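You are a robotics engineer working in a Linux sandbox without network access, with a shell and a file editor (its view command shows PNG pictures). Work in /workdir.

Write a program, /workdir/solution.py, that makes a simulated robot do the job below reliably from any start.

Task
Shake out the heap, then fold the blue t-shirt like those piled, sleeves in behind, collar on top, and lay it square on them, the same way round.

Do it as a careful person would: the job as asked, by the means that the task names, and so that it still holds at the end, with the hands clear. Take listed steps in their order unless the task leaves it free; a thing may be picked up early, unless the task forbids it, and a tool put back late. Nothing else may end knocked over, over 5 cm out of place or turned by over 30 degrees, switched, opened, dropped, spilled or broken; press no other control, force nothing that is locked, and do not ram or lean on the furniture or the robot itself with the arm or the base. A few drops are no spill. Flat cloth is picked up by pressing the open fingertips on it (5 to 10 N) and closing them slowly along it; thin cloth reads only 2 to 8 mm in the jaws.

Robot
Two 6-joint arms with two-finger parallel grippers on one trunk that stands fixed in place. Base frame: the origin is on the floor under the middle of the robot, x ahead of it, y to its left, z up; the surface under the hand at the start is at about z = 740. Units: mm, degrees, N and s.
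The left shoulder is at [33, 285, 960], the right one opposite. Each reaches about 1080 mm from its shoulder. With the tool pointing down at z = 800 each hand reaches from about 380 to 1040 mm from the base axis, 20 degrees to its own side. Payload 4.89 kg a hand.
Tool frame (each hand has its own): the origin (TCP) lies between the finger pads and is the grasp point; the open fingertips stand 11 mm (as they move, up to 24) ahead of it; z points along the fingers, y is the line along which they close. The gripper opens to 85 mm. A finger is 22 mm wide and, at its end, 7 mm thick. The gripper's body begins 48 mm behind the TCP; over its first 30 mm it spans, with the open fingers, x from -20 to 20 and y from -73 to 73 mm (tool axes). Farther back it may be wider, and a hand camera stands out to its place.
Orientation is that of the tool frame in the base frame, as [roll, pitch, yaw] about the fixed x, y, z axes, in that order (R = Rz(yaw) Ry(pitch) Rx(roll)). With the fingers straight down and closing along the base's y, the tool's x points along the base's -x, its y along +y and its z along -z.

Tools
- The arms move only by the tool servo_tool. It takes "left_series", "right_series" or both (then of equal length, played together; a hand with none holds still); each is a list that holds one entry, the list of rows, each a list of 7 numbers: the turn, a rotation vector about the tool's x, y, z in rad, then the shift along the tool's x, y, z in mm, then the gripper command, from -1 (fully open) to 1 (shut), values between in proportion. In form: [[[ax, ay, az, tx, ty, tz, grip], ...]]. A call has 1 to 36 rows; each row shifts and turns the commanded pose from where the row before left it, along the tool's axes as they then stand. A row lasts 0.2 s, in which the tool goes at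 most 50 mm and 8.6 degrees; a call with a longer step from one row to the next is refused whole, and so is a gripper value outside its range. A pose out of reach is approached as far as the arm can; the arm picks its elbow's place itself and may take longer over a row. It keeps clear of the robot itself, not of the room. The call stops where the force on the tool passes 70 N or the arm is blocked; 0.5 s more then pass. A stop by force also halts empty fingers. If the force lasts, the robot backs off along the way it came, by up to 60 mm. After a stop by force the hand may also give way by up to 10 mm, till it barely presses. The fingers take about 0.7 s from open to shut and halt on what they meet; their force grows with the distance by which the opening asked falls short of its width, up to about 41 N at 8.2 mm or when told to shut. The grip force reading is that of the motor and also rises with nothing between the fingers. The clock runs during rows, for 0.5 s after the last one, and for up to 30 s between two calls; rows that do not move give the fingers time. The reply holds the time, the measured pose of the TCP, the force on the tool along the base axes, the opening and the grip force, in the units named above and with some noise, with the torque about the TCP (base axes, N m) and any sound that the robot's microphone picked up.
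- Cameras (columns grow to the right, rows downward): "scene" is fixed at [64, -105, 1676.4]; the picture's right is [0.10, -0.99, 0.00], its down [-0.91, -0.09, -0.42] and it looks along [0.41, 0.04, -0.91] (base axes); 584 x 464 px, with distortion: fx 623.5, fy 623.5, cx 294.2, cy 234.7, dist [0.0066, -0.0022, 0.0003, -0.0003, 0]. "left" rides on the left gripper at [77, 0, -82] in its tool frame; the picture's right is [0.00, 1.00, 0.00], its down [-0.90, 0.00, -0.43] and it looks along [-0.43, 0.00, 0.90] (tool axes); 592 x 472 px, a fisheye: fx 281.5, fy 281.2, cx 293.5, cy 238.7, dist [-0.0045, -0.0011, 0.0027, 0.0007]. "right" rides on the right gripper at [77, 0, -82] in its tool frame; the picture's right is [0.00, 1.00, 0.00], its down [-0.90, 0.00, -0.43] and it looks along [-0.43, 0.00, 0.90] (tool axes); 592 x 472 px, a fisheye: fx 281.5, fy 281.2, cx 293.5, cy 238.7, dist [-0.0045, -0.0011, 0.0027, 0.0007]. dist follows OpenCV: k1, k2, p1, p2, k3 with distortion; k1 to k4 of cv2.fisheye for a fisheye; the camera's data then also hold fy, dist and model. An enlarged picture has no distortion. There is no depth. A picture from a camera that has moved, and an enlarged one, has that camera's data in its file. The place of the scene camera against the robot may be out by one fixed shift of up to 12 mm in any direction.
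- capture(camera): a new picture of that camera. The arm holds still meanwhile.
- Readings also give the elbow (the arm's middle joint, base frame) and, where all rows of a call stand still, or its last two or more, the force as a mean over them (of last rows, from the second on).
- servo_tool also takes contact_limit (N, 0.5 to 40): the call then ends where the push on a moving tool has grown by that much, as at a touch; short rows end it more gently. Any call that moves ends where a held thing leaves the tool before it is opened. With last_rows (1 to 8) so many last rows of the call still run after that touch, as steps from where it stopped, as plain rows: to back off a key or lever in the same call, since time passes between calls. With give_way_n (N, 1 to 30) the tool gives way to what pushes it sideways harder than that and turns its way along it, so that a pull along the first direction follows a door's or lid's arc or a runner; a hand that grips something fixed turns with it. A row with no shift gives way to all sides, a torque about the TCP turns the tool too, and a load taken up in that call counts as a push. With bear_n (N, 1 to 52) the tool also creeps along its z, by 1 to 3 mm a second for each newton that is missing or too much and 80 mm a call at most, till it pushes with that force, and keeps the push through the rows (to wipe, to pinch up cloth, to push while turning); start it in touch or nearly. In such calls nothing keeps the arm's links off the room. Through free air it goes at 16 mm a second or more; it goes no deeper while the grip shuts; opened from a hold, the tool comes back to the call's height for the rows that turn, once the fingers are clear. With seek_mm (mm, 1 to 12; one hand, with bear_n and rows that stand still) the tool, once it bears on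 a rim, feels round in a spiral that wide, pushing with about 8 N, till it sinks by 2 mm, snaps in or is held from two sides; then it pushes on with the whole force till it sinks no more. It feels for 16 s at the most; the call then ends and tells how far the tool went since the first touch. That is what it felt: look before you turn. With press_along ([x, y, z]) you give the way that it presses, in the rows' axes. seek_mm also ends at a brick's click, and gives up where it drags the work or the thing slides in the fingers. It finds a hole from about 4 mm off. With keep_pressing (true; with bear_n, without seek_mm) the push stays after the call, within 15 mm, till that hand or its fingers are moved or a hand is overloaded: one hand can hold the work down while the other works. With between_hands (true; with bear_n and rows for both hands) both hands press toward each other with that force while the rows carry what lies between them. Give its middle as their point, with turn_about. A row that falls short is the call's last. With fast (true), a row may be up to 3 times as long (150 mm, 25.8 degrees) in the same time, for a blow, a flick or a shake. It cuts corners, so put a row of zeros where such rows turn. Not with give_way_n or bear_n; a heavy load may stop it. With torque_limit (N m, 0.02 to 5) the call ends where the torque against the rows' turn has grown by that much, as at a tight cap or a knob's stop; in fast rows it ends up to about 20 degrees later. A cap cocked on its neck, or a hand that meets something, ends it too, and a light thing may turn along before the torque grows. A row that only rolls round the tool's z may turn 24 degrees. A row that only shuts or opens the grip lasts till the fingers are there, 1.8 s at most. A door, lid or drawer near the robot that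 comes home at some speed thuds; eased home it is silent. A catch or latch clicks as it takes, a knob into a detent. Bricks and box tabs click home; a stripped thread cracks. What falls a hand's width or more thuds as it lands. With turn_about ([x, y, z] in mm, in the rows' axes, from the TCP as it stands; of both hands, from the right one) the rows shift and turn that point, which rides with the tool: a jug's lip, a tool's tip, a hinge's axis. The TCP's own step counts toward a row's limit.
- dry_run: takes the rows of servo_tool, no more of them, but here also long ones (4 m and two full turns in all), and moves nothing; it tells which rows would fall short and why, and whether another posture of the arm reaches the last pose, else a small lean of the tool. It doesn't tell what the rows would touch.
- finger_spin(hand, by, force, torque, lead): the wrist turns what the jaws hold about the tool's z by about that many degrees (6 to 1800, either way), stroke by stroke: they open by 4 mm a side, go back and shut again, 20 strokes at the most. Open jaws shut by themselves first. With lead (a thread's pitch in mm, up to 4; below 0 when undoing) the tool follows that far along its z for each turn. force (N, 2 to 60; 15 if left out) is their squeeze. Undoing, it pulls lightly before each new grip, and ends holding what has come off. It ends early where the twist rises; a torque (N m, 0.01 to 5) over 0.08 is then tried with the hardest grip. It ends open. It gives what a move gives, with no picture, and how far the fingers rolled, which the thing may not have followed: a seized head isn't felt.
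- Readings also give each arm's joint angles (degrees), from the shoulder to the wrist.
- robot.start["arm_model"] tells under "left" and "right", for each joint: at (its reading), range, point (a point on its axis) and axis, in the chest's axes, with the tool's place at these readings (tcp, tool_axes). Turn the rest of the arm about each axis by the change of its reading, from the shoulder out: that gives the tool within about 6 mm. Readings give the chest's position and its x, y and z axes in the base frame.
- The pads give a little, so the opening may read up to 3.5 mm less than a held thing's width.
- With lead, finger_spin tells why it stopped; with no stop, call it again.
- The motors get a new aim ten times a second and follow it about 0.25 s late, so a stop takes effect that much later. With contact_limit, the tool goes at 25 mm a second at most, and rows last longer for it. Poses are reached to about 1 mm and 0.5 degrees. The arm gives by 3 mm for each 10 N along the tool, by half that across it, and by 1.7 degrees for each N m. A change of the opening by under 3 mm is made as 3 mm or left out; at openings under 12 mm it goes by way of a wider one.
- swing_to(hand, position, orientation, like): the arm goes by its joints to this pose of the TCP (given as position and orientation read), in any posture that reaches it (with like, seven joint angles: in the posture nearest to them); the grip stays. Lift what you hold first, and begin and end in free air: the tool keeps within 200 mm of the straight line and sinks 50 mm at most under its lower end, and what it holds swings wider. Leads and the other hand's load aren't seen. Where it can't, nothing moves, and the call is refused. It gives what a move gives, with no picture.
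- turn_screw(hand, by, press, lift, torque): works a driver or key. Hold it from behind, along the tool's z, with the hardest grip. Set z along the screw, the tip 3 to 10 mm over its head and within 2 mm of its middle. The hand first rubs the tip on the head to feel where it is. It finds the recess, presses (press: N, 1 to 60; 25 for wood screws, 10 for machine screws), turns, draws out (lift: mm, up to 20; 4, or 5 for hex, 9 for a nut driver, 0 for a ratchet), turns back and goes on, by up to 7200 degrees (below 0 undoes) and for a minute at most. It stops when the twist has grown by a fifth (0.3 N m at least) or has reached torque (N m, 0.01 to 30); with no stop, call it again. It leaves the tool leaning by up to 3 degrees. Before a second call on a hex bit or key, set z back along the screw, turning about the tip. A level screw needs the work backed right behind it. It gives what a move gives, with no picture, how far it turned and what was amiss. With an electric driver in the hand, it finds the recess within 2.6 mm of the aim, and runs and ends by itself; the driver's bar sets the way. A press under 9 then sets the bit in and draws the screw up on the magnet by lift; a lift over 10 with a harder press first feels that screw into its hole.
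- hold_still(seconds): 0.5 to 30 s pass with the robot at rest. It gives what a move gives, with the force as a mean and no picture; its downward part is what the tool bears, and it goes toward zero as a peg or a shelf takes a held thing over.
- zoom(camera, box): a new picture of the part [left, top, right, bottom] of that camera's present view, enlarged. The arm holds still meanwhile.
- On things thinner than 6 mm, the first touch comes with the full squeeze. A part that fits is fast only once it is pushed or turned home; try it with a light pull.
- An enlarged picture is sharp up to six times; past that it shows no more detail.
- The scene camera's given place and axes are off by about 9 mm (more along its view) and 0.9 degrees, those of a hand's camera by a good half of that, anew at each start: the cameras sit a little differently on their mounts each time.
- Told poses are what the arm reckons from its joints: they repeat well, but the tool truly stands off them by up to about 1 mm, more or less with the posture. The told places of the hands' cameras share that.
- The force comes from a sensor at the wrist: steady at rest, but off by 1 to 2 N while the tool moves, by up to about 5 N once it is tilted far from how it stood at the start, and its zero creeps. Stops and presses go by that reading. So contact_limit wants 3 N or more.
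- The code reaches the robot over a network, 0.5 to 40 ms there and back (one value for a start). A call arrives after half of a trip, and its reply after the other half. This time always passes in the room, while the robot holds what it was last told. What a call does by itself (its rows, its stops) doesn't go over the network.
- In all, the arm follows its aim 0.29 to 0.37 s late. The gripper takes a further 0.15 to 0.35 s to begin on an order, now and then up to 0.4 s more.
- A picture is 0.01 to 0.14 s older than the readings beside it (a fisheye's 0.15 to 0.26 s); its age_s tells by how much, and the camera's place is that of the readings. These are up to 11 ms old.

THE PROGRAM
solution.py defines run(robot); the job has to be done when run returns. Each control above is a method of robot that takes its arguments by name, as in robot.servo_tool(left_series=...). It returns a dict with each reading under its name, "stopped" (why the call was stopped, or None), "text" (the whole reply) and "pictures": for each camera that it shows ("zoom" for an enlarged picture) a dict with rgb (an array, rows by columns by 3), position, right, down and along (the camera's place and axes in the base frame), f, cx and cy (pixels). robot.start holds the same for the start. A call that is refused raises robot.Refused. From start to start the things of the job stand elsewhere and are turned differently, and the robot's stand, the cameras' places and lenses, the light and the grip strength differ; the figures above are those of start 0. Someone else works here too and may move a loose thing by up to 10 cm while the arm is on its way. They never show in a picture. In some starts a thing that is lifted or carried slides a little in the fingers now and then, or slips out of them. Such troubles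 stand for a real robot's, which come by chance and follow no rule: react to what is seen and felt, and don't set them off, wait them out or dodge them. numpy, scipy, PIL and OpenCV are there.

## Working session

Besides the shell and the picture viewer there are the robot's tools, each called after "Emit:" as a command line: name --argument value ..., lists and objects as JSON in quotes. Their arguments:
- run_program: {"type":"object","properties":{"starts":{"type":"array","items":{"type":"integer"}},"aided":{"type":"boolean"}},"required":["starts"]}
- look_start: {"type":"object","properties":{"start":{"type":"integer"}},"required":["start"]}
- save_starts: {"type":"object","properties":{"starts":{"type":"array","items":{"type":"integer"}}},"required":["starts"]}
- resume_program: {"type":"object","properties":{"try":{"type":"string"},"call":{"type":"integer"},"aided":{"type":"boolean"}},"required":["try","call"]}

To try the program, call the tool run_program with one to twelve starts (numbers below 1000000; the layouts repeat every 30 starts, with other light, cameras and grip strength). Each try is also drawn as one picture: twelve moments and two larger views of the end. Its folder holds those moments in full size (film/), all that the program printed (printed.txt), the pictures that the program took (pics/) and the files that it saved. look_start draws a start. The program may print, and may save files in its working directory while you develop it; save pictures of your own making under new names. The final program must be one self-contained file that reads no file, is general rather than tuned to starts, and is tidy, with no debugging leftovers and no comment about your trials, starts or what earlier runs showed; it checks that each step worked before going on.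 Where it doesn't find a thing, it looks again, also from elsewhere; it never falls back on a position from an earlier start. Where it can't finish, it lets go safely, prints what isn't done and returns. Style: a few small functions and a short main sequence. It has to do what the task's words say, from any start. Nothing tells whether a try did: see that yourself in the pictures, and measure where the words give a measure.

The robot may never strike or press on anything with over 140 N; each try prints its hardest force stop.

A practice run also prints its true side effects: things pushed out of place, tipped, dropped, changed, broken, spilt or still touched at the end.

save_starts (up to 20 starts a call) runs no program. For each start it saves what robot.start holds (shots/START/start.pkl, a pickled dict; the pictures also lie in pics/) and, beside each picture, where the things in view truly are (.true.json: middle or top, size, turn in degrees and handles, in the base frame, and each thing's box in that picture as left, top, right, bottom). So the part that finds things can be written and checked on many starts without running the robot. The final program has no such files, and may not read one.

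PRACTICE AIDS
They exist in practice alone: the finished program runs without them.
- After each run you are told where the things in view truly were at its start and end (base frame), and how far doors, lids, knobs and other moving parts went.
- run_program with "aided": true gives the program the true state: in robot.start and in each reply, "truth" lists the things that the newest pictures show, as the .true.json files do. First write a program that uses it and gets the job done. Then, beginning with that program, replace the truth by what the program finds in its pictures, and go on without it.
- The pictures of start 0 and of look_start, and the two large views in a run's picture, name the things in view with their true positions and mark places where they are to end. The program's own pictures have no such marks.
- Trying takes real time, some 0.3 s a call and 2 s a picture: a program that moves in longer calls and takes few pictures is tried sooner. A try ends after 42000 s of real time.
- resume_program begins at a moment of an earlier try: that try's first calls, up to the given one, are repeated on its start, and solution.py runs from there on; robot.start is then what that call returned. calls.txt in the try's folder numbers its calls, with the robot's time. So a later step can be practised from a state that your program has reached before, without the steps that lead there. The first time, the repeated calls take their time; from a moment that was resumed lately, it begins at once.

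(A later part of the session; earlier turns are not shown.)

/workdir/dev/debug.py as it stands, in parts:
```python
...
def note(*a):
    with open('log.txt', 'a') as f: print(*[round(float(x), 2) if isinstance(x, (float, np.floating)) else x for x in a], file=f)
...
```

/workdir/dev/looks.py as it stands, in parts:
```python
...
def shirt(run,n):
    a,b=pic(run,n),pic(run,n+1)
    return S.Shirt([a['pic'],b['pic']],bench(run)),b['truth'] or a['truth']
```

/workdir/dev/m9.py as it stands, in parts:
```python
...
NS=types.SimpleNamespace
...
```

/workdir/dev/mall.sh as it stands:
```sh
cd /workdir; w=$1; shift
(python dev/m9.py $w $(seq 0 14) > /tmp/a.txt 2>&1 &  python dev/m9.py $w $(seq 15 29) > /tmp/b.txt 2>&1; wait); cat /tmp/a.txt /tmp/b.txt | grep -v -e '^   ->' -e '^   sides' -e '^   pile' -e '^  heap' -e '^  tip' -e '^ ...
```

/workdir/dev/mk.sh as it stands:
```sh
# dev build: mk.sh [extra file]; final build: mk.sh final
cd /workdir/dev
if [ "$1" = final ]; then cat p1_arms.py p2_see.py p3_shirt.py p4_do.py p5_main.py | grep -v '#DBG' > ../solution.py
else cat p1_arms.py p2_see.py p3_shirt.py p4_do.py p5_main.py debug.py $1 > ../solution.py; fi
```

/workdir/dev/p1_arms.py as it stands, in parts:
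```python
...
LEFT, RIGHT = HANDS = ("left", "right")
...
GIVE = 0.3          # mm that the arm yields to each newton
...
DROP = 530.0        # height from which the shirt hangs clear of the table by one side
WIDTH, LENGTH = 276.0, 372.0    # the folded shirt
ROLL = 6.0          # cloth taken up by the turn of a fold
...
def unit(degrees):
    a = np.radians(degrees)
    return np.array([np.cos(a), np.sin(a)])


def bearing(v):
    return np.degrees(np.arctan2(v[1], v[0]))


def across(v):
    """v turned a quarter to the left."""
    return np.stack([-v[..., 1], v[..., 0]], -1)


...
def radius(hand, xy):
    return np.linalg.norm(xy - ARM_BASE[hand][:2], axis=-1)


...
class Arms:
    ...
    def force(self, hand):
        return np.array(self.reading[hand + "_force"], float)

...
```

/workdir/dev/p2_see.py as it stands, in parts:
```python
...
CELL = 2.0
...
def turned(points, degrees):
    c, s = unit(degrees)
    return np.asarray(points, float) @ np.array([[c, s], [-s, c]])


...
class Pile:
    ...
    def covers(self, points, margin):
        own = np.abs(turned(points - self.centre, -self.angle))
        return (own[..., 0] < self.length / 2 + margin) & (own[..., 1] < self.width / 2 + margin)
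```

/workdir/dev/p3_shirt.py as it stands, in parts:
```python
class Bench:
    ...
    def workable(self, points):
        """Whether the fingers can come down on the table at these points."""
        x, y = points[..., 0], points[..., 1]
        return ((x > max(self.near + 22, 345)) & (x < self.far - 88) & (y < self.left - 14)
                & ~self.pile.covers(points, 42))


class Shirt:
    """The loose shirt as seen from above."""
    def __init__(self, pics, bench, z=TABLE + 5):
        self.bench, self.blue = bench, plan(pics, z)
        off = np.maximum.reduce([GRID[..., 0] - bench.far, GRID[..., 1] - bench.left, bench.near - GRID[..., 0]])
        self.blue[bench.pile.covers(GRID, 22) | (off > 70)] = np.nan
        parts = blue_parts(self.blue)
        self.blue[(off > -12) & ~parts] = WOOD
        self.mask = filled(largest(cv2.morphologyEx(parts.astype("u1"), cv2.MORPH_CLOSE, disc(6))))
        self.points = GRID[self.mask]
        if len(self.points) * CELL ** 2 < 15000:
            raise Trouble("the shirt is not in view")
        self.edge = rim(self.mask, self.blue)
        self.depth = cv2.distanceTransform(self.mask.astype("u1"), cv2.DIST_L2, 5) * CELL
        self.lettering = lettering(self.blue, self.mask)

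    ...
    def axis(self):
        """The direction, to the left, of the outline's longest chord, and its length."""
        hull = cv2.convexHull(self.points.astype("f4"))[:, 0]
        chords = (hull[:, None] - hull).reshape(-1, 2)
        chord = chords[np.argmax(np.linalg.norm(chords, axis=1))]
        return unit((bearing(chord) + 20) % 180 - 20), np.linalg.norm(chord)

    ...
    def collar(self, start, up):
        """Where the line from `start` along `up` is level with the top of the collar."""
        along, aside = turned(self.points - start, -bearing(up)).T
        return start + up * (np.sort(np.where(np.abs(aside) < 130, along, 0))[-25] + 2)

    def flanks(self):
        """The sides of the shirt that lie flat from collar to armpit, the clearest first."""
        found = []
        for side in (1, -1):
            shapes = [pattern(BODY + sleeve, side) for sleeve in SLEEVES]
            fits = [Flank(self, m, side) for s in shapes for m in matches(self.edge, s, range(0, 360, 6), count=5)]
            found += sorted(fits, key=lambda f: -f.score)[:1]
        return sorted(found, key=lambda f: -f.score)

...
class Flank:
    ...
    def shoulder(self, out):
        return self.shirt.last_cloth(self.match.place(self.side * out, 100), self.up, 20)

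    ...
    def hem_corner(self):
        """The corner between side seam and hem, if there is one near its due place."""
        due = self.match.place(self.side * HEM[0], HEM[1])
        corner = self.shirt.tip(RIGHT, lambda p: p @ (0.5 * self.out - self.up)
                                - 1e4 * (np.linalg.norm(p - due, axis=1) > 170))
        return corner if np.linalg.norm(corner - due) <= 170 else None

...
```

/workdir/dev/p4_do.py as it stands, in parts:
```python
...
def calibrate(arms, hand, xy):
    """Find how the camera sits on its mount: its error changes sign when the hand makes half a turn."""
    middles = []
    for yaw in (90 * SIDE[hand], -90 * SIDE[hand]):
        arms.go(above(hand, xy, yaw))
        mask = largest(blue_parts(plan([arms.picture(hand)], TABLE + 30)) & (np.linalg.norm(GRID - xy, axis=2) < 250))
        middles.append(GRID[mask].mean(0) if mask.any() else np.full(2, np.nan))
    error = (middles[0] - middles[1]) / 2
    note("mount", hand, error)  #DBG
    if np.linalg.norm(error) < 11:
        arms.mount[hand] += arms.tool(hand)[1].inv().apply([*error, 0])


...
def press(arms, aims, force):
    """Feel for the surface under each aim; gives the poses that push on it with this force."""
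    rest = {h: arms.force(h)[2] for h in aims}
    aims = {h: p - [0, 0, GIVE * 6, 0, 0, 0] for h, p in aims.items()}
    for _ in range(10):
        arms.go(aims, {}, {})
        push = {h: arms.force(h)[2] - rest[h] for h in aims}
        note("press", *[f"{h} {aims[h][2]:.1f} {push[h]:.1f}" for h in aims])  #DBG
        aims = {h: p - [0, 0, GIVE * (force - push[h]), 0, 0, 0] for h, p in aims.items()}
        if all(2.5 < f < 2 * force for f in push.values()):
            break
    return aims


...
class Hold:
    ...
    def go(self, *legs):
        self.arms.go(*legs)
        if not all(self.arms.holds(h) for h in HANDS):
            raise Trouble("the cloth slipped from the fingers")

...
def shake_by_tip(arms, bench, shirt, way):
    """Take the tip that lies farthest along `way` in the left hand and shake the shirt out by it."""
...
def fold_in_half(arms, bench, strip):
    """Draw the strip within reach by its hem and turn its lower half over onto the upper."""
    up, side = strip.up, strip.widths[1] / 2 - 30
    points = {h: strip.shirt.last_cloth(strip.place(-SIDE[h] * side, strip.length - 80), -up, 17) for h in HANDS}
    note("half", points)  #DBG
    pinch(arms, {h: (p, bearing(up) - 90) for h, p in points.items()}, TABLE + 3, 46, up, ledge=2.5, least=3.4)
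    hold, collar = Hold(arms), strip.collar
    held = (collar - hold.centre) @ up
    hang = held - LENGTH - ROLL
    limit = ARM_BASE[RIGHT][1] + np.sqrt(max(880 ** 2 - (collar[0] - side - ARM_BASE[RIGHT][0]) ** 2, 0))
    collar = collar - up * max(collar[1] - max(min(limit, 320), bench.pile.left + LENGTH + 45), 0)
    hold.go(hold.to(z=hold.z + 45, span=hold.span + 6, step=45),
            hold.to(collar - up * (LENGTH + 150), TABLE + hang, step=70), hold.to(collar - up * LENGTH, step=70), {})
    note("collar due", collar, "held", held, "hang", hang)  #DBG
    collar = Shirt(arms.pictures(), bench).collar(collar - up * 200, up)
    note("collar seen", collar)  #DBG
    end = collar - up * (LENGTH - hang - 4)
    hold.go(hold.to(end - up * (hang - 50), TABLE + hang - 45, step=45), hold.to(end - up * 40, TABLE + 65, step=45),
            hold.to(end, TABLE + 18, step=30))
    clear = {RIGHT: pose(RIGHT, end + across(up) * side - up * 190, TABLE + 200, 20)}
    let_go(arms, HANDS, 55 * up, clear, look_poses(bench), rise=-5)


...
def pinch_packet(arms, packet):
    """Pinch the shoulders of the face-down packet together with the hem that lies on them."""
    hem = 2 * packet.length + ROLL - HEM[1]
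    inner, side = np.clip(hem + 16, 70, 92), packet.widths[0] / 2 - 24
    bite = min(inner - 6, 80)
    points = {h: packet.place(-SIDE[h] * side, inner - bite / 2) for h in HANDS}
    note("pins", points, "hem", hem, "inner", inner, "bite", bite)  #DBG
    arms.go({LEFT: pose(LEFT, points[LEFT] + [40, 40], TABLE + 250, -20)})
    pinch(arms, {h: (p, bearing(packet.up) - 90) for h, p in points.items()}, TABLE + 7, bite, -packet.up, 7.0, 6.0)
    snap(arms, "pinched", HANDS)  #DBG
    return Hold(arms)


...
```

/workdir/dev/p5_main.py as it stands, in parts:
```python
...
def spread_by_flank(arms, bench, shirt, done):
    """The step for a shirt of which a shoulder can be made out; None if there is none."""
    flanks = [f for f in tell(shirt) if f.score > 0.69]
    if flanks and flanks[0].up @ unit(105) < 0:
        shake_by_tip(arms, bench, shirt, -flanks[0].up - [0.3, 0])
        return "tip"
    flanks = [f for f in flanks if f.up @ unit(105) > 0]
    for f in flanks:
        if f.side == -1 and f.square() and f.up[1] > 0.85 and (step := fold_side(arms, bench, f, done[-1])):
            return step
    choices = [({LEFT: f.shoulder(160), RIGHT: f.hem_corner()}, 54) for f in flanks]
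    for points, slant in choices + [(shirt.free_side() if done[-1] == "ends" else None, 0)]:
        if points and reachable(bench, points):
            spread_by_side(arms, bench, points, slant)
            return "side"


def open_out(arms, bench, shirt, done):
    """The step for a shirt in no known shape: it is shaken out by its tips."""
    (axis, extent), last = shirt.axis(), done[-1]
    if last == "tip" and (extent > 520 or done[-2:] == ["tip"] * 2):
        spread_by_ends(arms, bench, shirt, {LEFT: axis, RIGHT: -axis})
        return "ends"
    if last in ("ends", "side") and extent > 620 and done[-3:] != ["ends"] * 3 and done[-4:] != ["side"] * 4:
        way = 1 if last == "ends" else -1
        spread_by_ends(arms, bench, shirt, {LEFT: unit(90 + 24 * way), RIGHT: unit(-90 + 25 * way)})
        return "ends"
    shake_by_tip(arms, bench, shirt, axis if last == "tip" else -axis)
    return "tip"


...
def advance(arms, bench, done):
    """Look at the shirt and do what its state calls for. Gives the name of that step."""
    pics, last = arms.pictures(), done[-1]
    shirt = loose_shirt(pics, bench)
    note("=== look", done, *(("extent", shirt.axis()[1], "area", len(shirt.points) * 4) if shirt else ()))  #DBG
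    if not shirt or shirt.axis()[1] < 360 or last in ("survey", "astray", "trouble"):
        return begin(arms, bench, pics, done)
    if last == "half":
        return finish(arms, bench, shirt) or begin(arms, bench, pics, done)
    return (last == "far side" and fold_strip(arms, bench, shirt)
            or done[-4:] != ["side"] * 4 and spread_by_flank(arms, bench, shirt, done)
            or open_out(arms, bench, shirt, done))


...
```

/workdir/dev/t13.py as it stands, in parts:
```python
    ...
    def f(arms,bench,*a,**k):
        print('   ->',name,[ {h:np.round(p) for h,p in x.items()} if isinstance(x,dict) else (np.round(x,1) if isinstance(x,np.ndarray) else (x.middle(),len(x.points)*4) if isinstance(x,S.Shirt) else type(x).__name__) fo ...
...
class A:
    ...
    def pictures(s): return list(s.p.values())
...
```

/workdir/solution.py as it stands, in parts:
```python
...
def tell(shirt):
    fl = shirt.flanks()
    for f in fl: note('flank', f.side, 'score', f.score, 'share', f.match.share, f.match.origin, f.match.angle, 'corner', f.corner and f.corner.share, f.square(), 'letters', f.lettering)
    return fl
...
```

View /workdir/out/m.png

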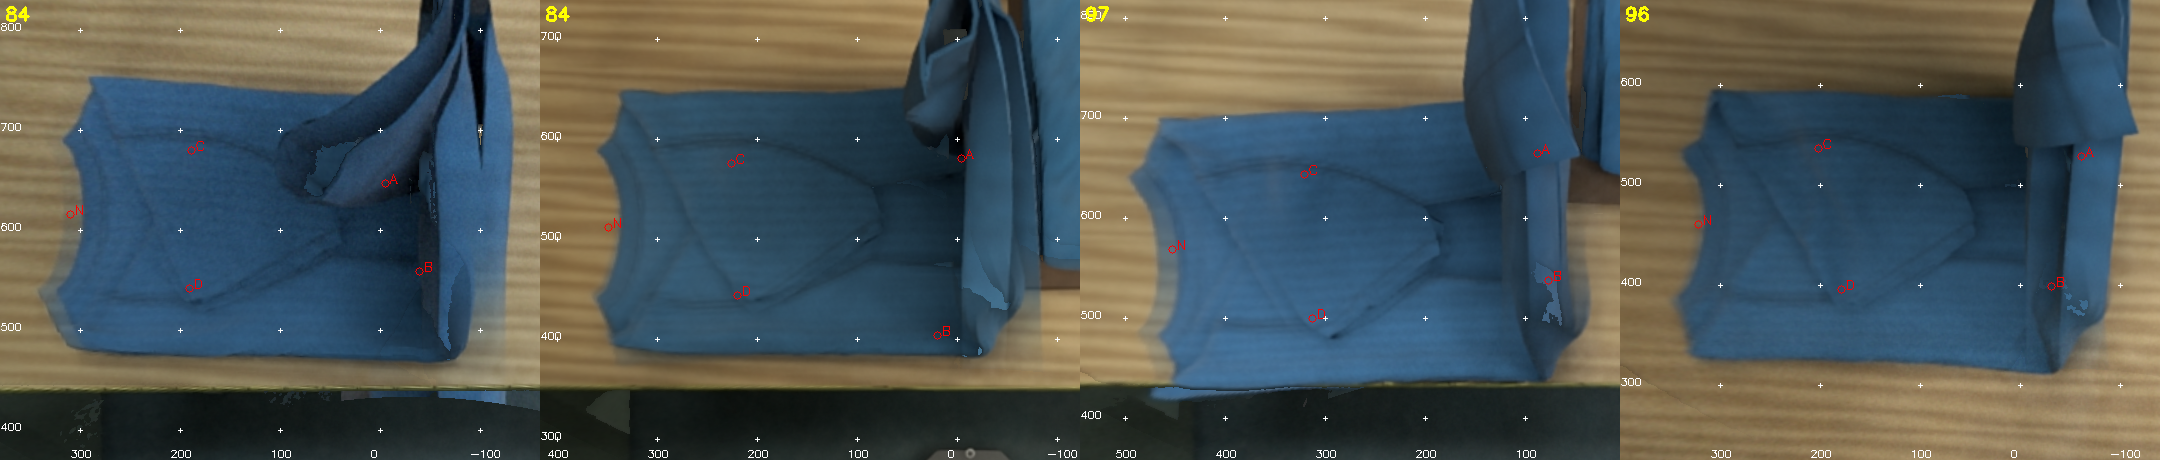

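```bash
cd /workdir; mkdir -p dev/bak030; cp dev/p[1-5]_*.py dev/bak030/; python - <<'EOF'
import re
def sub(f,a,b):
    s=open(f'dev/{f}').read(); assert s.count(a)==1,(f,a,s.count(a)); open(f'dev/{f}','w').write(s.replace(a,b))
sub('p1_arms.py','276.0, 372.0','276.0, 377.0')
sub('p4_do.py','np.clip(hem + 16, 70, 92), packet.widths[0] / 2 - 24','np.clip(hem + 16, 70, max(97, hem + 8)), min(packet.widths[0], WIDTH + 10) / 2 - 24')
sub('p3_shirt.py','''    def flanks(self):''','''    def neck(self, start, up):
        """The top of the collar, midway between the sides of the folded body."""
        top = self.collar(start, up)
        along, aside = turned(self.points - top, -bearing(up)).T
        slices = [aside[np.abs(along + down) < 4] for down in range(60, 240, 20)]
        shift = np.median([(s.max() + s.min()) / 2 if len(s) else 0 for s in slices])
        return top + across(up) * np.clip(shift, -35, 35)

    def flanks(self):''')
sub('p4_do.py','Shirt(arms.pictures(), bench).collar(collar','Shirt(arms.pictures(), bench).neck(collar')
sub('p3_shirt.py','''        return ((x > max(self.near + 22, 345)) & (x < self.far - 88) & (y < self.left - 14)
                & ~self.pile.covers(points, 42))''','''        return ((x > max(self.near + 22, 325)) & (x < self.far - 88) & (y < self.left - 14)
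                & (radius(LEFT, points) > 285) & (radius(RIGHT, points) > 285) & ~self.pile.covers(points, 42))''')
sub('p5_main.py','''choices = [({LEFT: f.shoulder(160), RIGHT: f.hem_corner()}, 54) for f in flanks]''','''choices = [({LEFT: f.shoulder(out), RIGHT: f.hem_corner()}, 54) for out in (160, 125) for f in flanks]''')
sub('p3_shirt.py','''        if len(self.points) * CELL ** 2 < 15000:''','''        self.area = len(self.points) * CELL ** 2
        if self.area < 15000:''')
sub('p5_main.py','''    if last in ("ends", "side") and extent > 620 and done[-3:] != ["ends"] * 3 and done[-4:] != ["side"] * 4:
''','''    if last in ("ends", "side") and extent > 620 and shirt.area > 160000 and not stuck(done):
''')
sub('p5_main.py','''    shake_by_tip(arms, bench, shirt, axis if last == "tip" else -axis)
''','''    shake_by_tip(arms, bench, shirt, axis if last == "tip" else unit(195) if done.count("tip") % 3 == 2 else -axis)
''')
sub('p5_main.py','''or done[-4:] != ["side"] * 4 and spread_by_flank''','''or done[-6:] != ["side"] * 6 and spread_by_flank''')
sub('p5_main.py','''shirt.area > 160000 and not stuck(done):''','''shirt.area > 160000 and not stuck:''')
sub('p5_main.py','''    (axis, extent), last = shirt.axis(), done[-1]
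''','''    (axis, extent), last = shirt.axis(), done[-1]
    stuck = done[-3:] == ["ends"] * 3 or done[-6:] == ["side"] * 6
''')
sub('p4_do.py','''    for _ in range(10):
        arms.go(aims, {}, {})
        push = {h: arms.force(h)[2] - rest[h] for h in aims}
        note("press", *[f"{h} {aims[h][2]:.1f} {push[h]:.1f}" for h in aims])  #DBG
        aims = {h: p - [0, 0, GIVE * (force - push[h]), 0, 0, 0] for h, p in aims.items()}
        if all(2.5 < f < 2 * force for f in push.values()):
            break
    return aims''','''    feeling = list(aims)
    for _ in range(10):
        arms.go({h: aims[h] for h in feeling}, {}, {})
        push = {h: arms.force(h)[2] - rest[h] for h in feeling}
        note("press", *[f"{h} {aims[h][2]:.1f} {push[h]:.1f}" for h in feeling])  #DBG
        aims |= {h: aims[h] - [0, 0, GIVE * (force - push[h]), 0, 0, 0] for h in feeling}
        feeling = [h for h in feeling if not 2.5 < push[h] < 2 * force]
        if not feeling:
            break
    return aims''')
sub('p4_do.py','np.linalg.norm(error) < 11','np.linalg.norm(error) < 17')
EOF
sh dev/mk.sh; time sh dev/mall.sh hf 2>&1 | tail -40; python dev/t13.py '030_*' 2>&1 | cut -c1-170 | grep -v '^   =' | head -150
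```

```text
== 0 248.0 894.0 566.0 -227
 Traceback (most recent call last):
   File "/workdir/dev/m9.py", line 70, in <module>
     S.fold_in_half(a,b,strip(collar,S.unit(90),684))
     ~~~~~~~~~~~~~~^^^^^^^^^^^^^^^^^^^^^^^^^^^^^^^^^^
   File "/workdir/solution.py", line 914, in fold_in_half
     collar = Shirt(arms.pictures(), bench).neck(collar - up * 200, up)
              ^^^^^^^^^^^^^^^^^^^^^^^^^^^^^^^^^^
 AttributeError: 'types.SimpleNamespace' object has no attribute 'neck'
== 15 238.0 890.0 470.0 -375
 Traceback (most recent call last):
   File "/workdir/dev/m9.py", line 70, in <module>
     S.fold_in_half(a,b,strip(collar,S.unit(90),684))
     ~~~~~~~~~~~~~~^^^^^^^^^^^^^^^^^^^^^^^^^^^^^^^^^^
   File "/workdir/solution.py", line 914, in fold_in_half
     collar = Shirt(arms.pictures(), bench).neck(collar - up * 200, up)
              ^^^^^^^^^^^^^^^^^^^^^^^^^^^^^^^^^^
 AttributeError: 'types.SimpleNamespace' object has no attribute 'neck'
030_start61 16 ['survey']    old: ['heap']
   -> shake_heap [(array([710.,  60.]), 36712)]
030_start61 22 ['heap']    old: ['tip']
   -> shake_by_tip [(array([818., 302.]), 74636), array([-0.4, -0.9], dtype=float32)]
030_start61 31 ['tip']    old: ['ends']
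   -> spread_by_ends [(array([698., 252.]), 120820), {'left': array([1., 1.], dtype=float32), 'right': array([-1., -1.], dtype=float32)}]
030_start61 43 ['ends']    old: ['side']
   -> spread_by_side [{'left': array([582., 355.]), 'right': array([ 966., -120.])}, 'int']
030_start61 52 ['side']    old: ['side']
   -> spread_by_side [{'left': array([849., 510.]), 'right': array([817., -78.])}, 'int', array([-1., -0.])]
030_start61 61 ['side']    old: ['near side']
   -> spread_by_side [{'left': array([767., 521.]), 'right': array([751., -96.])}, 'int', array([-1., -0.])]
030_start61 70 ['near side']    old: ['far side']
       crease [137.2 144.7] 2.05
   -> fold_far_side ['Flank', array([[460.7, 509.4],
       [457.2, -90.8]])]
030_start61 77 ['far side']    old: ['half']
       strip [598.  559.3] 89.06 len 684.95 w [275.5 263.9] bulge 2.57 skew 0.93 letters 0
       neat True
   -> fold_in_half ['Strip']
030_start61 87 ['half']    old: ['pile']
030_start69 16 ['survey']    old: ['heap']
   -> shake_heap [(array([536., 162.]), 38680)]
030_start69 22 ['heap']    old: ['tip']
   -> shake_by_tip [(array([762., 382.]), 94132), array([-0.6, -0.8], dtype=float32)]
030_start69 30 ['tip']    old: ['ends']
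   -> spread_by_ends [(array([656., 344.]), 145176), {'left': array([1., 1.], dtype=float32), 'right': array([-1., -1.], dtype=float32)}]
030_start69 42 ['ends']    old: ['side']
   -> spread_by_side [{'left': array([519., 435.]), 'right': array([930.,  -4.])}, 'int']
030_start69 51 ['side']    old: ['side']
   -> spread_by_side [{'left': array([762., 605.]), 'right': array([715.,  39.])}, 'int', array([-1., -0.])]
030_start69 61 ['side']    old: ['near side']
   -> spread_by_side [{'left': array([677., 601.]), 'right': array([652.,  11.])}, 'int', array([-1.,  0.])]
030_start69 70 ['near side']    old: ['far side']
       crease [142.6 131.4] 4.35
   -> fold_far_side ['Flank', array([[365.2, 606.2],
       [376.8,   6.3]])]
030_start69 77 ['far side']    old: ['half']
       strip [500.2 657.6] 91.2 len 669.76 w [275.1 277.3] bulge 3.61 skew 4.67 letters 0
       neat True
   -> fold_in_half ['Strip']
030_start69 87 ['half']    old: ['pile']
030_start74 16 ['survey']    old: ['heap']
   -> shake_heap [(array([670., 198.]), 35772)]
030_start74 22 ['heap']    old: ['tip']
   -> shake_by_tip [(array([812., 512.]), 86056), array([-0.7, -0.8], dtype=float32)]
030_start74 30 ['tip']    old: ['ends']
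   -> spread_by_ends [(array([690., 442.]), 127264), {'left': array([0., 1.], dtype=float32), 'right': array([-0., -1.], dtype=float32)}]
030_start74 41 ['ends']    old: ['ends']
   -> spread_by_ends [(array([804., 480.]), 200820), {'left': array([-0.,  1.]), 'right': array([ 0., -1.])}]
030_start74 53 ['ends']    old: ['side']
   -> spread_by_side [{'left': array([557., 573.]), 'right': array([844.,  80.])}, 'int']
030_start74 63 ['side']    old: ['side']
   -> spread_by_side [{'left': array([838., 726.]), 'right': array([834., 122.])}, 'int', array([-1. , -0.1])]
030_start74 73 ['side']    old: ['near side']
   -> spread_by_side [{'left': array([759., 743.]), 'right': array([741., 123.])}, 'int', array([-1.,  0.])]
030_start74 82 ['near side']    old: ['far side']
       crease [143.8 133.5] 10.21
   -> fold_far_side ['Flank', array([[448.5, 724.9],
       [461.4, 124.9]])]
030_start74 89 ['far side']    old: ['half']
       strip [583.1 782.1] 91.38 len 694.67 w [270.5 276.5] bulge 7.8 skew 4.35 letters 0
       neat True
   -> fold_in_half ['Strip']
030_start74 100 ['half']    old: ['pile']
030_start84 16 ['survey']    old: ['heap']
   -> shake_heap [(array([ 398., -166.]), 39668)]
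030_start84 22 ['heap']    old: ['tip']
   -> shake_by_tip [(array([670., 200.]), 76976), array([-0.5, -0.9], dtype=float32)]
030_start84 30 ['tip']    old: ['ends']
   -> spread_by_ends [(array([578., 120.]), 118860), {'left': array([1., 1.], dtype=float32), 'right': array([-1., -1.], dtype=float32)}]
030_start84 41 ['ends']    old: ['ends']
   -> spread_by_ends [(array([606., 134.]), 188988), {'left': array([-0.,  1.]), 'right': array([ 0., -1.])}]
030_start84 52 ['ends']    old: ['ends']
   -> spread_by_side [{'left': array([336., 164.]), 'right': array([ 790., -204.])}, 'int']
030_start84 64 ['ends']    old: ['tip']
   -> shake_by_tip [(array([622., 178.]), 130360), array([ 0.5, -0.9], dtype=float32)]
030_start84 73 ['tip']    old: ['ends']
   -> spread_by_ends [(array([588., 128.]), 115716), {'left': array([0., 1.], dtype=float32), 'right': array([-0., -1.], dtype=float32)}]
030_start84 86 ['ends']    old: ['ends']
   -> shake_by_tip [(array([658., 180.]), 136784), array([-1. , -0.3])]
030_start84 99 ['ends']    old: ['ends']
   -> shake_by_tip [(array([634., 146.]), 112520), array([-1. , -0.3])]
030_start84 111 ['ends']    old: ['tip']
   -> shake_by_tip [(array([640., 172.]), 131708), array([-1. , -0.3])]
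030_start84 119 ['tip']    old: ['ends']
   -> spread_by_ends [(array([606., 122.]), 118416), {'left': array([1., 1.], dtype=float32), 'right': array([-1., -1.], dtype=float32)}]
030_start86 16 ['survey']    old: ['heap']
   -> shake_heap [(array([348., -74.]), 46152)]
030_start86 22 ['heap']    old: ['tip']
   -> shake_by_tip [(array([660., 142.]), 89620), array([-0.4, -0.9], dtype=float32)]
030_start86 30 ['tip']    old: ['ends']
   -> spread_by_ends [(array([556.,  22.]), 91700), {'left': array([0., 1.], dtype=float32), 'right': array([-0., -1.], dtype=float32)}]
030_start86 42 ['ends']    old: ['ends']
   -> spread_by_ends [(array([674.,  68.]), 191392), {'left': array([-0.,  1.]), 'right': array([ 0., -1.])}]
030_start86 53 ['ends']    old: ['side']
   -> spread_by_side [{'left': array([395., 101.]), 'right': array([ 810., -326.])}, 'int']
030_start86 63 ['side']    old: ['side']
   -> spread_by_side [{'left': array([686., 309.]), 'right': array([ 585., -268.])}, 'int', array([-1. ,  0.1])]
030_start86 73 ['side']    old: ['near side']
   -> spread_by_side [{'left': array([630., 340.]), 'right': array([ 589., -270.])}, 'int', array([-1.,  0.])]
030_start86 82 ['near side']    old: ['far side']
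       crease [139.  136.1] 8.25
   -> fold_far_side ['Flank', array([[ 317.5,  353.1],
       [ 300.3, -246.7]])]
030_start86 89 ['far side']    old: ['half']
       strip [453.1 399.4] 89.02 len 681.42 w [270.3 281.8] bulge 4.24 skew 4.85 letters 0
       neat True
   -> fold_in_half ['Strip']
030_start86 99 ['half']    old: ['pile']
030_start88 16 ['survey']    old: ['heap']
   -> shake_heap [(array([452., -54.]), 35164)]
030_start88 22 ['heap']    old: ['tip']
   -> shake_by_tip [(array([662., 286.]), 77108), array([-0.5, -0.8], dtype=float32)]
030_start88 30 ['tip']    old: ['ends']
   -> spread_by_ends [(array([590., 198.]), 121656), {'left': array([0., 1.], dtype=float32), 'right': array([-0., -1.], dtype=float32)}]
030_start88 42 ['ends']    old: ['side']
   -> spread_by_side [{'left': array([377., 244.]), 'right': array([ 790., -170.])}, 'int']
030_start88 51 ['ends']    old: ['side']
   -> spread_by_side [{'left': array([387., 233.]), 'right': array([ 766., -156.])}, 'int']
030_start88 61 ['side']    old: ['side']
   -> spread_by_side [{'left': array([677., 422.]), 'right': array([666., -54.])}, 'int']
030_start88 70 ['side']    old: ['side']
   -> spread_by_side [{'left': array([633., 367.]), 'right': array([ 680., -214.])}, 'int']
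030_start88 80 ['side']    old: ['side']
   -> spread_by_side [{'left': array([648., 463.]), 'right': array([710., -96.])}, 'int']
030_start88 91 ['side']    old: ['tip']
   -> spread_by_side [{'left': array([617., 477.]), 'right': array([ 603., -120.])}, 'int', array([-1. ,  0.1])]
030_start88 99 ['tip']    old: ['ends']
   -> spread_by_ends [(array([590., 210.]), 149276), {'left': array([0., 1.], dtype=float32), 'right': array([-0., -1.], dtype=float32)}]
030_start88 112 ['ends']    old: ['ends']
   -> spread_by_ends [(array([640., 208.]), 193488), {'left': array([-0.,  1.]), 'right': array([ 0., -1.])}]
030_start88 121 ['ends']    old: ['ends']
   -> spread_by_ends [(array([646., 208.]), 195220), {'left': array([-0.,  1.]), 'right': array([ 0., -1.])}]
030_start88 133 ['ends']    old: ['side']
   -> spread_by_side [{'left': array([391., 252.]), 'right': array([ 788., -150.])}, 'int']
real	0m4.420s
user	0m8.269s
sys	0m0.175s
```

```bash
cd /workdir; grep -n "collar=" dev/m9.py; sed -i 's/collar=lambda/neck=lambda/' dev/m9.py; sh dev/mall.sh hf 2>&1 | tail -40; sh dev/mk.sh final; python -c "import solution; print('ok')"; grep -n "note\|snap\|tell" solution.py; sh dev/mk.sh
```

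```text
14:    st=NS(length=L,up=up,collar=collar,widths=np.array([280,280]),place=lambda o,d:collar-d*up+o*S.across(up))
63:        collar=p['left']+[113,45]; place=lambda o,d:collar-np.stack([o,d],-1)
69:        S.Shirt=lambda *a:NS(collar=col)
== 0 248.0 894.0 566.0 -227
 Traceback (most recent call last):
   File "/workdir/dev/m9.py", line 70, in <module>
     S.fold_in_half(a,b,strip(collar,S.unit(90),684))
     ~~~~~~~~~~~~~~^^^^^^^^^^^^^^^^^^^^^^^^^^^^^^^^^^
   File "/workdir/solution.py", line 914, in fold_in_half
     collar = Shirt(arms.pictures(), bench).neck(collar - up * 200, up)
              ^^^^^^^^^^^^^^^^^^^^^^^^^^^^^^^^^^
 AttributeError: 'types.SimpleNamespace' object has no attribute 'neck'
== 15 238.0 890.0 470.0 -375
 Traceback (most recent call last):
   File "/workdir/dev/m9.py", line 70, in <module>
     S.fold_in_half(a,b,strip(collar,S.unit(90),684))
     ~~~~~~~~~~~~~~^^^^^^^^^^^^^^^^^^^^^^^^^^^^^^^^^^
   File "/workdir/solution.py", line 914, in fold_in_half
     collar = Shirt(arms.pictures(), bench).neck(collar - up * 200, up)
              ^^^^^^^^^^^^^^^^^^^^^^^^^^^^^^^^^^
 AttributeError: 'types.SimpleNamespace' object has no attribute 'neck'
ok
1018:    flanks = [f for f in tell(shirt) if f.score > 0.69]
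```

```bash
cd /workdir; python - <<'EOF'
def sub(f,a,b):
    s=open(f'dev/{f}').read(); assert s.count(a)==1,(f,a,s.count(a)); open(f'dev/{f}','w').write(s.replace(a,b))
sub('p5_main.py','''    flanks = [f for f in tell(shirt) if f.score > 0.69]
''','''    flanks = [f for f in shirt.flanks() if f.score > 0.69]
    tell(shirt)  #DBG
''')
sub('m9.py','NS(collar=col)','NS(neck=col)')
EOF
cat dev/mall.sh; sh dev/mk.sh final; python -c "import solution; print('ok')"; python -m pyflakes solution.py 2>&1 | head; python - <<'EOF'
import ast,builtins
src=open('/workdir/solution.py').read(); t=ast.parse(src)
import symtable
top=symtable.symtable(src,'s','exec'); G={s.get_name() for s in top.get_symbols() if s.is_assigned() or s.is_imported() or s.is_namespace()}
used=set()
def walk(tb):
    for s in tb.get_symbols():
        if s.is_global() and s.is_referenced():
            used.add(s.get_name())
            if s.get_name() not in G and not hasattr(builtins,s.get_name()): print('UNDEFINED',s.get_name(),tb.get_name())
    for c in tb.get_children(): walk(c)
walk(top); print('unused',G-used); print('max line',max(map(len,src.split('\n'))), len(src.split('\n')))
EOF
sh dev/mk.sh; sh dev/mall.sh hf 2>&1 | tail -40
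```

```text
cd /workdir; w=$1; shift
(python dev/m9.py $w $(seq 0 14) > /tmp/a.txt 2>&1 &  python dev/m9.py $w $(seq 15 29) > /tmp/b.txt 2>&1; wait); cat /tmp/a.txt /tmp/b.txt | grep -v -e '^   ->' -e '^   sides' -e '^   pile' -e '^  heap' -e '^  tip' -e '^  ends' | awk '/^==/{h=$0;next} /^ flank/{f=$0;next} {if(h)print h; h=""; print f, $0}' | cut -c1-230
ok
python3.13: No module named pyflakes
unused {'run'}
max line 121 1103
== 0 248.0 894.0 566.0 -227
    !!! ['lay_on_pile'] {'near': (14, (48, 7, 8))}
    !!! ['lay_on_pile'] {'near': (2, (44, 7, 8))}
== 9 344.0 1048.0 696.0 -68
    !!! ['lay_on_pile', 'pinch_packet', 'pinch', 'pinch'] {'near': (6, (42, 2, 3))}
== 14 444.0 1150.0 804.0 27
    !!! ['lay_on_pile', 'pinch_packet', 'pinch', 'pinch'] {'near': (9, (45, 8, 2))}
    !!! ['lay_on_pile', 'pinch_packet', 'pinch', 'pinch'] {'near': (11, (33, 8, 2))}
== 24 240.0 902.0 474.0 -255
    !!! ['lay_on_pile'] {'near': (14, (47, 7, 8))}
    !!! ['lay_on_pile'] {'near': (2, (40, 7, 8))}
== 26 270.0 888.0 468.0 -358
    !!! ['lay_on_pile'] {'near': (2, (41, 7, 8))}
```

Emit:
run_program --starts '[114,118,62,67,70,80]' --aided true

```text
start 114: the program ran to its end; ended at 201 s after 111 calls; force stops 0; side effects: none; picture: runs/031_start114/film.png
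truly, at the start (base frame, mm): blue works t-shirt middle [402.0, -159.0, 786.0], its own corners (two of the hem, then the upper outer ends) [[489.0, -221.0, 742.0], [462.0, -197.0, 741.0], [506.0, -140.0, 771.0], [502.0, -154.0, 744.0]], the middle of its top edge [350.0, -125.0, 819.0], 13% lying open; folded blue t-shirt middle [459.0, -433.0, 777.0], turned -79.0 degrees; folded blue t-shirt middle [472.0, -419.0, 757.0], turned -82.0 degrees; shirt board middle [454.0, -430.0, 744.0], turned -80.0 degrees
truly, at the end (base frame, mm): blue works t-shirt middle [443.0, -433.0, 802.0], its own corners (two of the hem, then the upper outer ends) [[552.0, -354.0, 805.0], [611.0, -460.0, 789.0], [490.0, -375.0, 796.0], [409.0, -436.0, 793.0]], the middle of its top edge [607.0, -381.0, 789.0], 28% lying open
Steps: survey, heap, tip, ends, side, near side, far side, half, astray
Not done: the shirt is folded, but it does not lie square on the pile.

start 118: the program ran to its end; ended at 232 s after 125 calls; force stops 0; side effects: none; picture: runs/031_start118/film.png
truly, at the start (base frame, mm): blue works t-shirt middle [457.0, -47.0, 786.0], its own corners (two of the hem, then the upper outer ends) [[564.0, -46.0, 742.0], [528.0, -42.0, 741.0], [529.0, 28.0, 770.0], [534.0, 15.0, 744.0]], the middle of its top edge [395.0, -51.0, 819.0], 12% lying open; folded blue t-shirt middle [549.0, -411.0, 777.0], turned -106.0 degrees; folded blue t-shirt middle [564.0, -404.0, 757.0], turned -108.0 degrees; shirt board middle [546.0, -406.0, 744.0], turned -107.0 degrees
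truly, at the end (base frame, mm): blue works t-shirt middle [518.0, -376.0, 798.0], its own corners (two of the hem, then the upper outer ends) [[662.0, -364.0, 790.0], [387.0, -169.0, 742.0], [533.0, -416.0, 788.0], [591.0, -346.0, 788.0]], the middle of its top edge [703.0, -461.0, 789.0], 32% lying open
Steps: survey, heap, tip, ends, ends, side, side, near side, far side, half, astray
Not done: the shirt is folded, but it does not lie square on the pile.

start 62: the program ran to its end; ended at 217 s after 113 calls; force stops 0; side effects: none; picture: runs/031_start62/film.png
truly, at the start (base frame, mm): blue works t-shirt middle [654.0, -13.0, 786.0], its own corners (two of the hem, then the upper outer ends) [[743.0, -73.0, 742.0], [715.0, -49.0, 741.0], [757.0, 8.0, 770.0], [754.0, -6.0, 744.0]], the middle of its top edge [601.0, 20.0, 818.0], 12% lying open; folded blue t-shirt middle [785.0, -366.0, 777.0], turned -77.0 degrees; folded blue t-shirt middle [797.0, -353.0, 757.0], turned -80.0 degrees; shirt board middle [780.0, -363.0, 744.0], turned -79.0 degrees
truly, at the end (base frame, mm): blue works t-shirt middle [776.0, -364.0, 799.0], its own corners (two of the hem, then the upper outer ends) [[905.0, -291.0, 797.0], [887.0, -412.0, 800.0], [817.0, -289.0, 808.0], [830.0, -416.0, 798.0]], the middle of its top edge [941.0, -329.0, 801.0], 26% lying open
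Steps: survey, heap, tip, ends, side, side, near side, far side, half, pile
The shirt lies folded on the pile.

start 67: the program ran to its end; ended at 254 s after 126 calls; force stops 1, the hardest at 70 N; side effects: none; picture: runs/031_start67/film.png
truly, at the start (base frame, mm): blue works t-shirt middle [436.0, 23.0, 786.0], its own corners (two of the hem, then the upper outer ends) [[539.0, -6.0, 742.0], [505.0, 8.0, 741.0], [528.0, 75.0, 770.0], [529.0, 61.0, 744.0]], the middle of its top edge [376.0, 37.0, 819.0], 12% lying open; folded blue t-shirt middle [502.0, -411.0, 777.0], turned -102.0 degrees; folded blue t-shirt middle [517.0, -408.0, 757.0], turned -104.0 degrees; shirt board middle [498.0, -406.0, 744.0], turned -103.0 degrees
truly, at the end (base frame, mm): blue works t-shirt middle [678.0, 201.0, 746.0], its own corners (two of the hem, then the upper outer ends) [[802.0, -217.0, 743.0], [449.0, -45.0, 742.0], [517.0, 492.0, 742.0], [507.0, 203.0, 742.0]], the middle of its top edge [749.0, 497.0, 751.0], 59% lying open
Looking again: stopped in row 10 (left hand): the force on the tool passed its limit at 70 N (the readings are from after the stop); the commanded pose is now the measured one
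Steps: survey, heap, tip, ends, ends, tip, ends, ends, tip, ends, ends
Not done: the shirt is not folded and laid on the pile.

start 70: the program ran to its end; ended at 214 s after 118 calls; force stops 0; side effects: none; picture: runs/031_start70/film.png
truly, at the start (base frame, mm): blue works t-shirt middle [604.0, 39.0, 786.0], its own corners (two of the hem, then the upper outer ends) [[677.0, -39.0, 742.0], [655.0, -10.0, 741.0], [709.0, 37.0, 770.0], [702.0, 24.0, 744.0]], the middle of its top edge [559.0, 82.0, 819.0], 12% lying open; folded blue t-shirt middle [724.0, -276.0, 777.0], turned -71.0 degrees; folded blue t-shirt middle [734.0, -269.0, 757.0], turned -74.0 degrees; shirt board middle [718.0, -274.0, 744.0], turned -72.0 degrees
truly, at the end (base frame, mm): blue works t-shirt middle [717.0, -289.0, 798.0], its own corners (two of the hem, then the upper outer ends) [[801.0, -208.0, 793.0], [852.0, -282.0, 798.0], [739.0, -210.0, 806.0], [775.0, -302.0, 801.0]], the middle of its top edge [891.0, -249.0, 789.0], 29% lying open
Steps: survey, heap, tip, ends, side, side, near side, far side, half, astray
Not done: the shirt is folded, but it does not lie square on the pile.

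start 80: the program ran to its end; ended at 209 s after 111 calls; force stops 0; side effects: none; picture: runs/031_start80/film.png
truly, at the start (base frame, mm): blue works t-shirt middle [524.0, -74.0, 786.0], its own corners (two of the hem, then the upper outer ends) [[627.0, -102.0, 742.0], [594.0, -89.0, 741.0], [615.0, -21.0, 770.0], [616.0, -35.0, 744.0]], the middle of its top edge [464.0, -60.0, 819.0], 12% lying open; folded blue t-shirt middle [633.0, -411.0, 777.0], turned -83.0 degrees; folded blue t-shirt middle [647.0, -398.0, 757.0], turned -85.0 degrees; shirt board middle [628.0, -408.0, 744.0], turned -84.0 degrees
truly, at the end (base frame, mm): blue works t-shirt middle [621.0, -411.0, 799.0], its own corners (two of the hem, then the upper outer ends) [[744.0, -358.0, 796.0], [730.0, -428.0, 793.0], [663.0, -348.0, 806.0], [686.0, -462.0, 799.0]], the middle of its top edge [745.0, -404.0, 808.0], 26% lying open
Steps: survey, heap, tip, ends, side, side, near side, far side, half, pile
The shirt lies folded on the pile.
```

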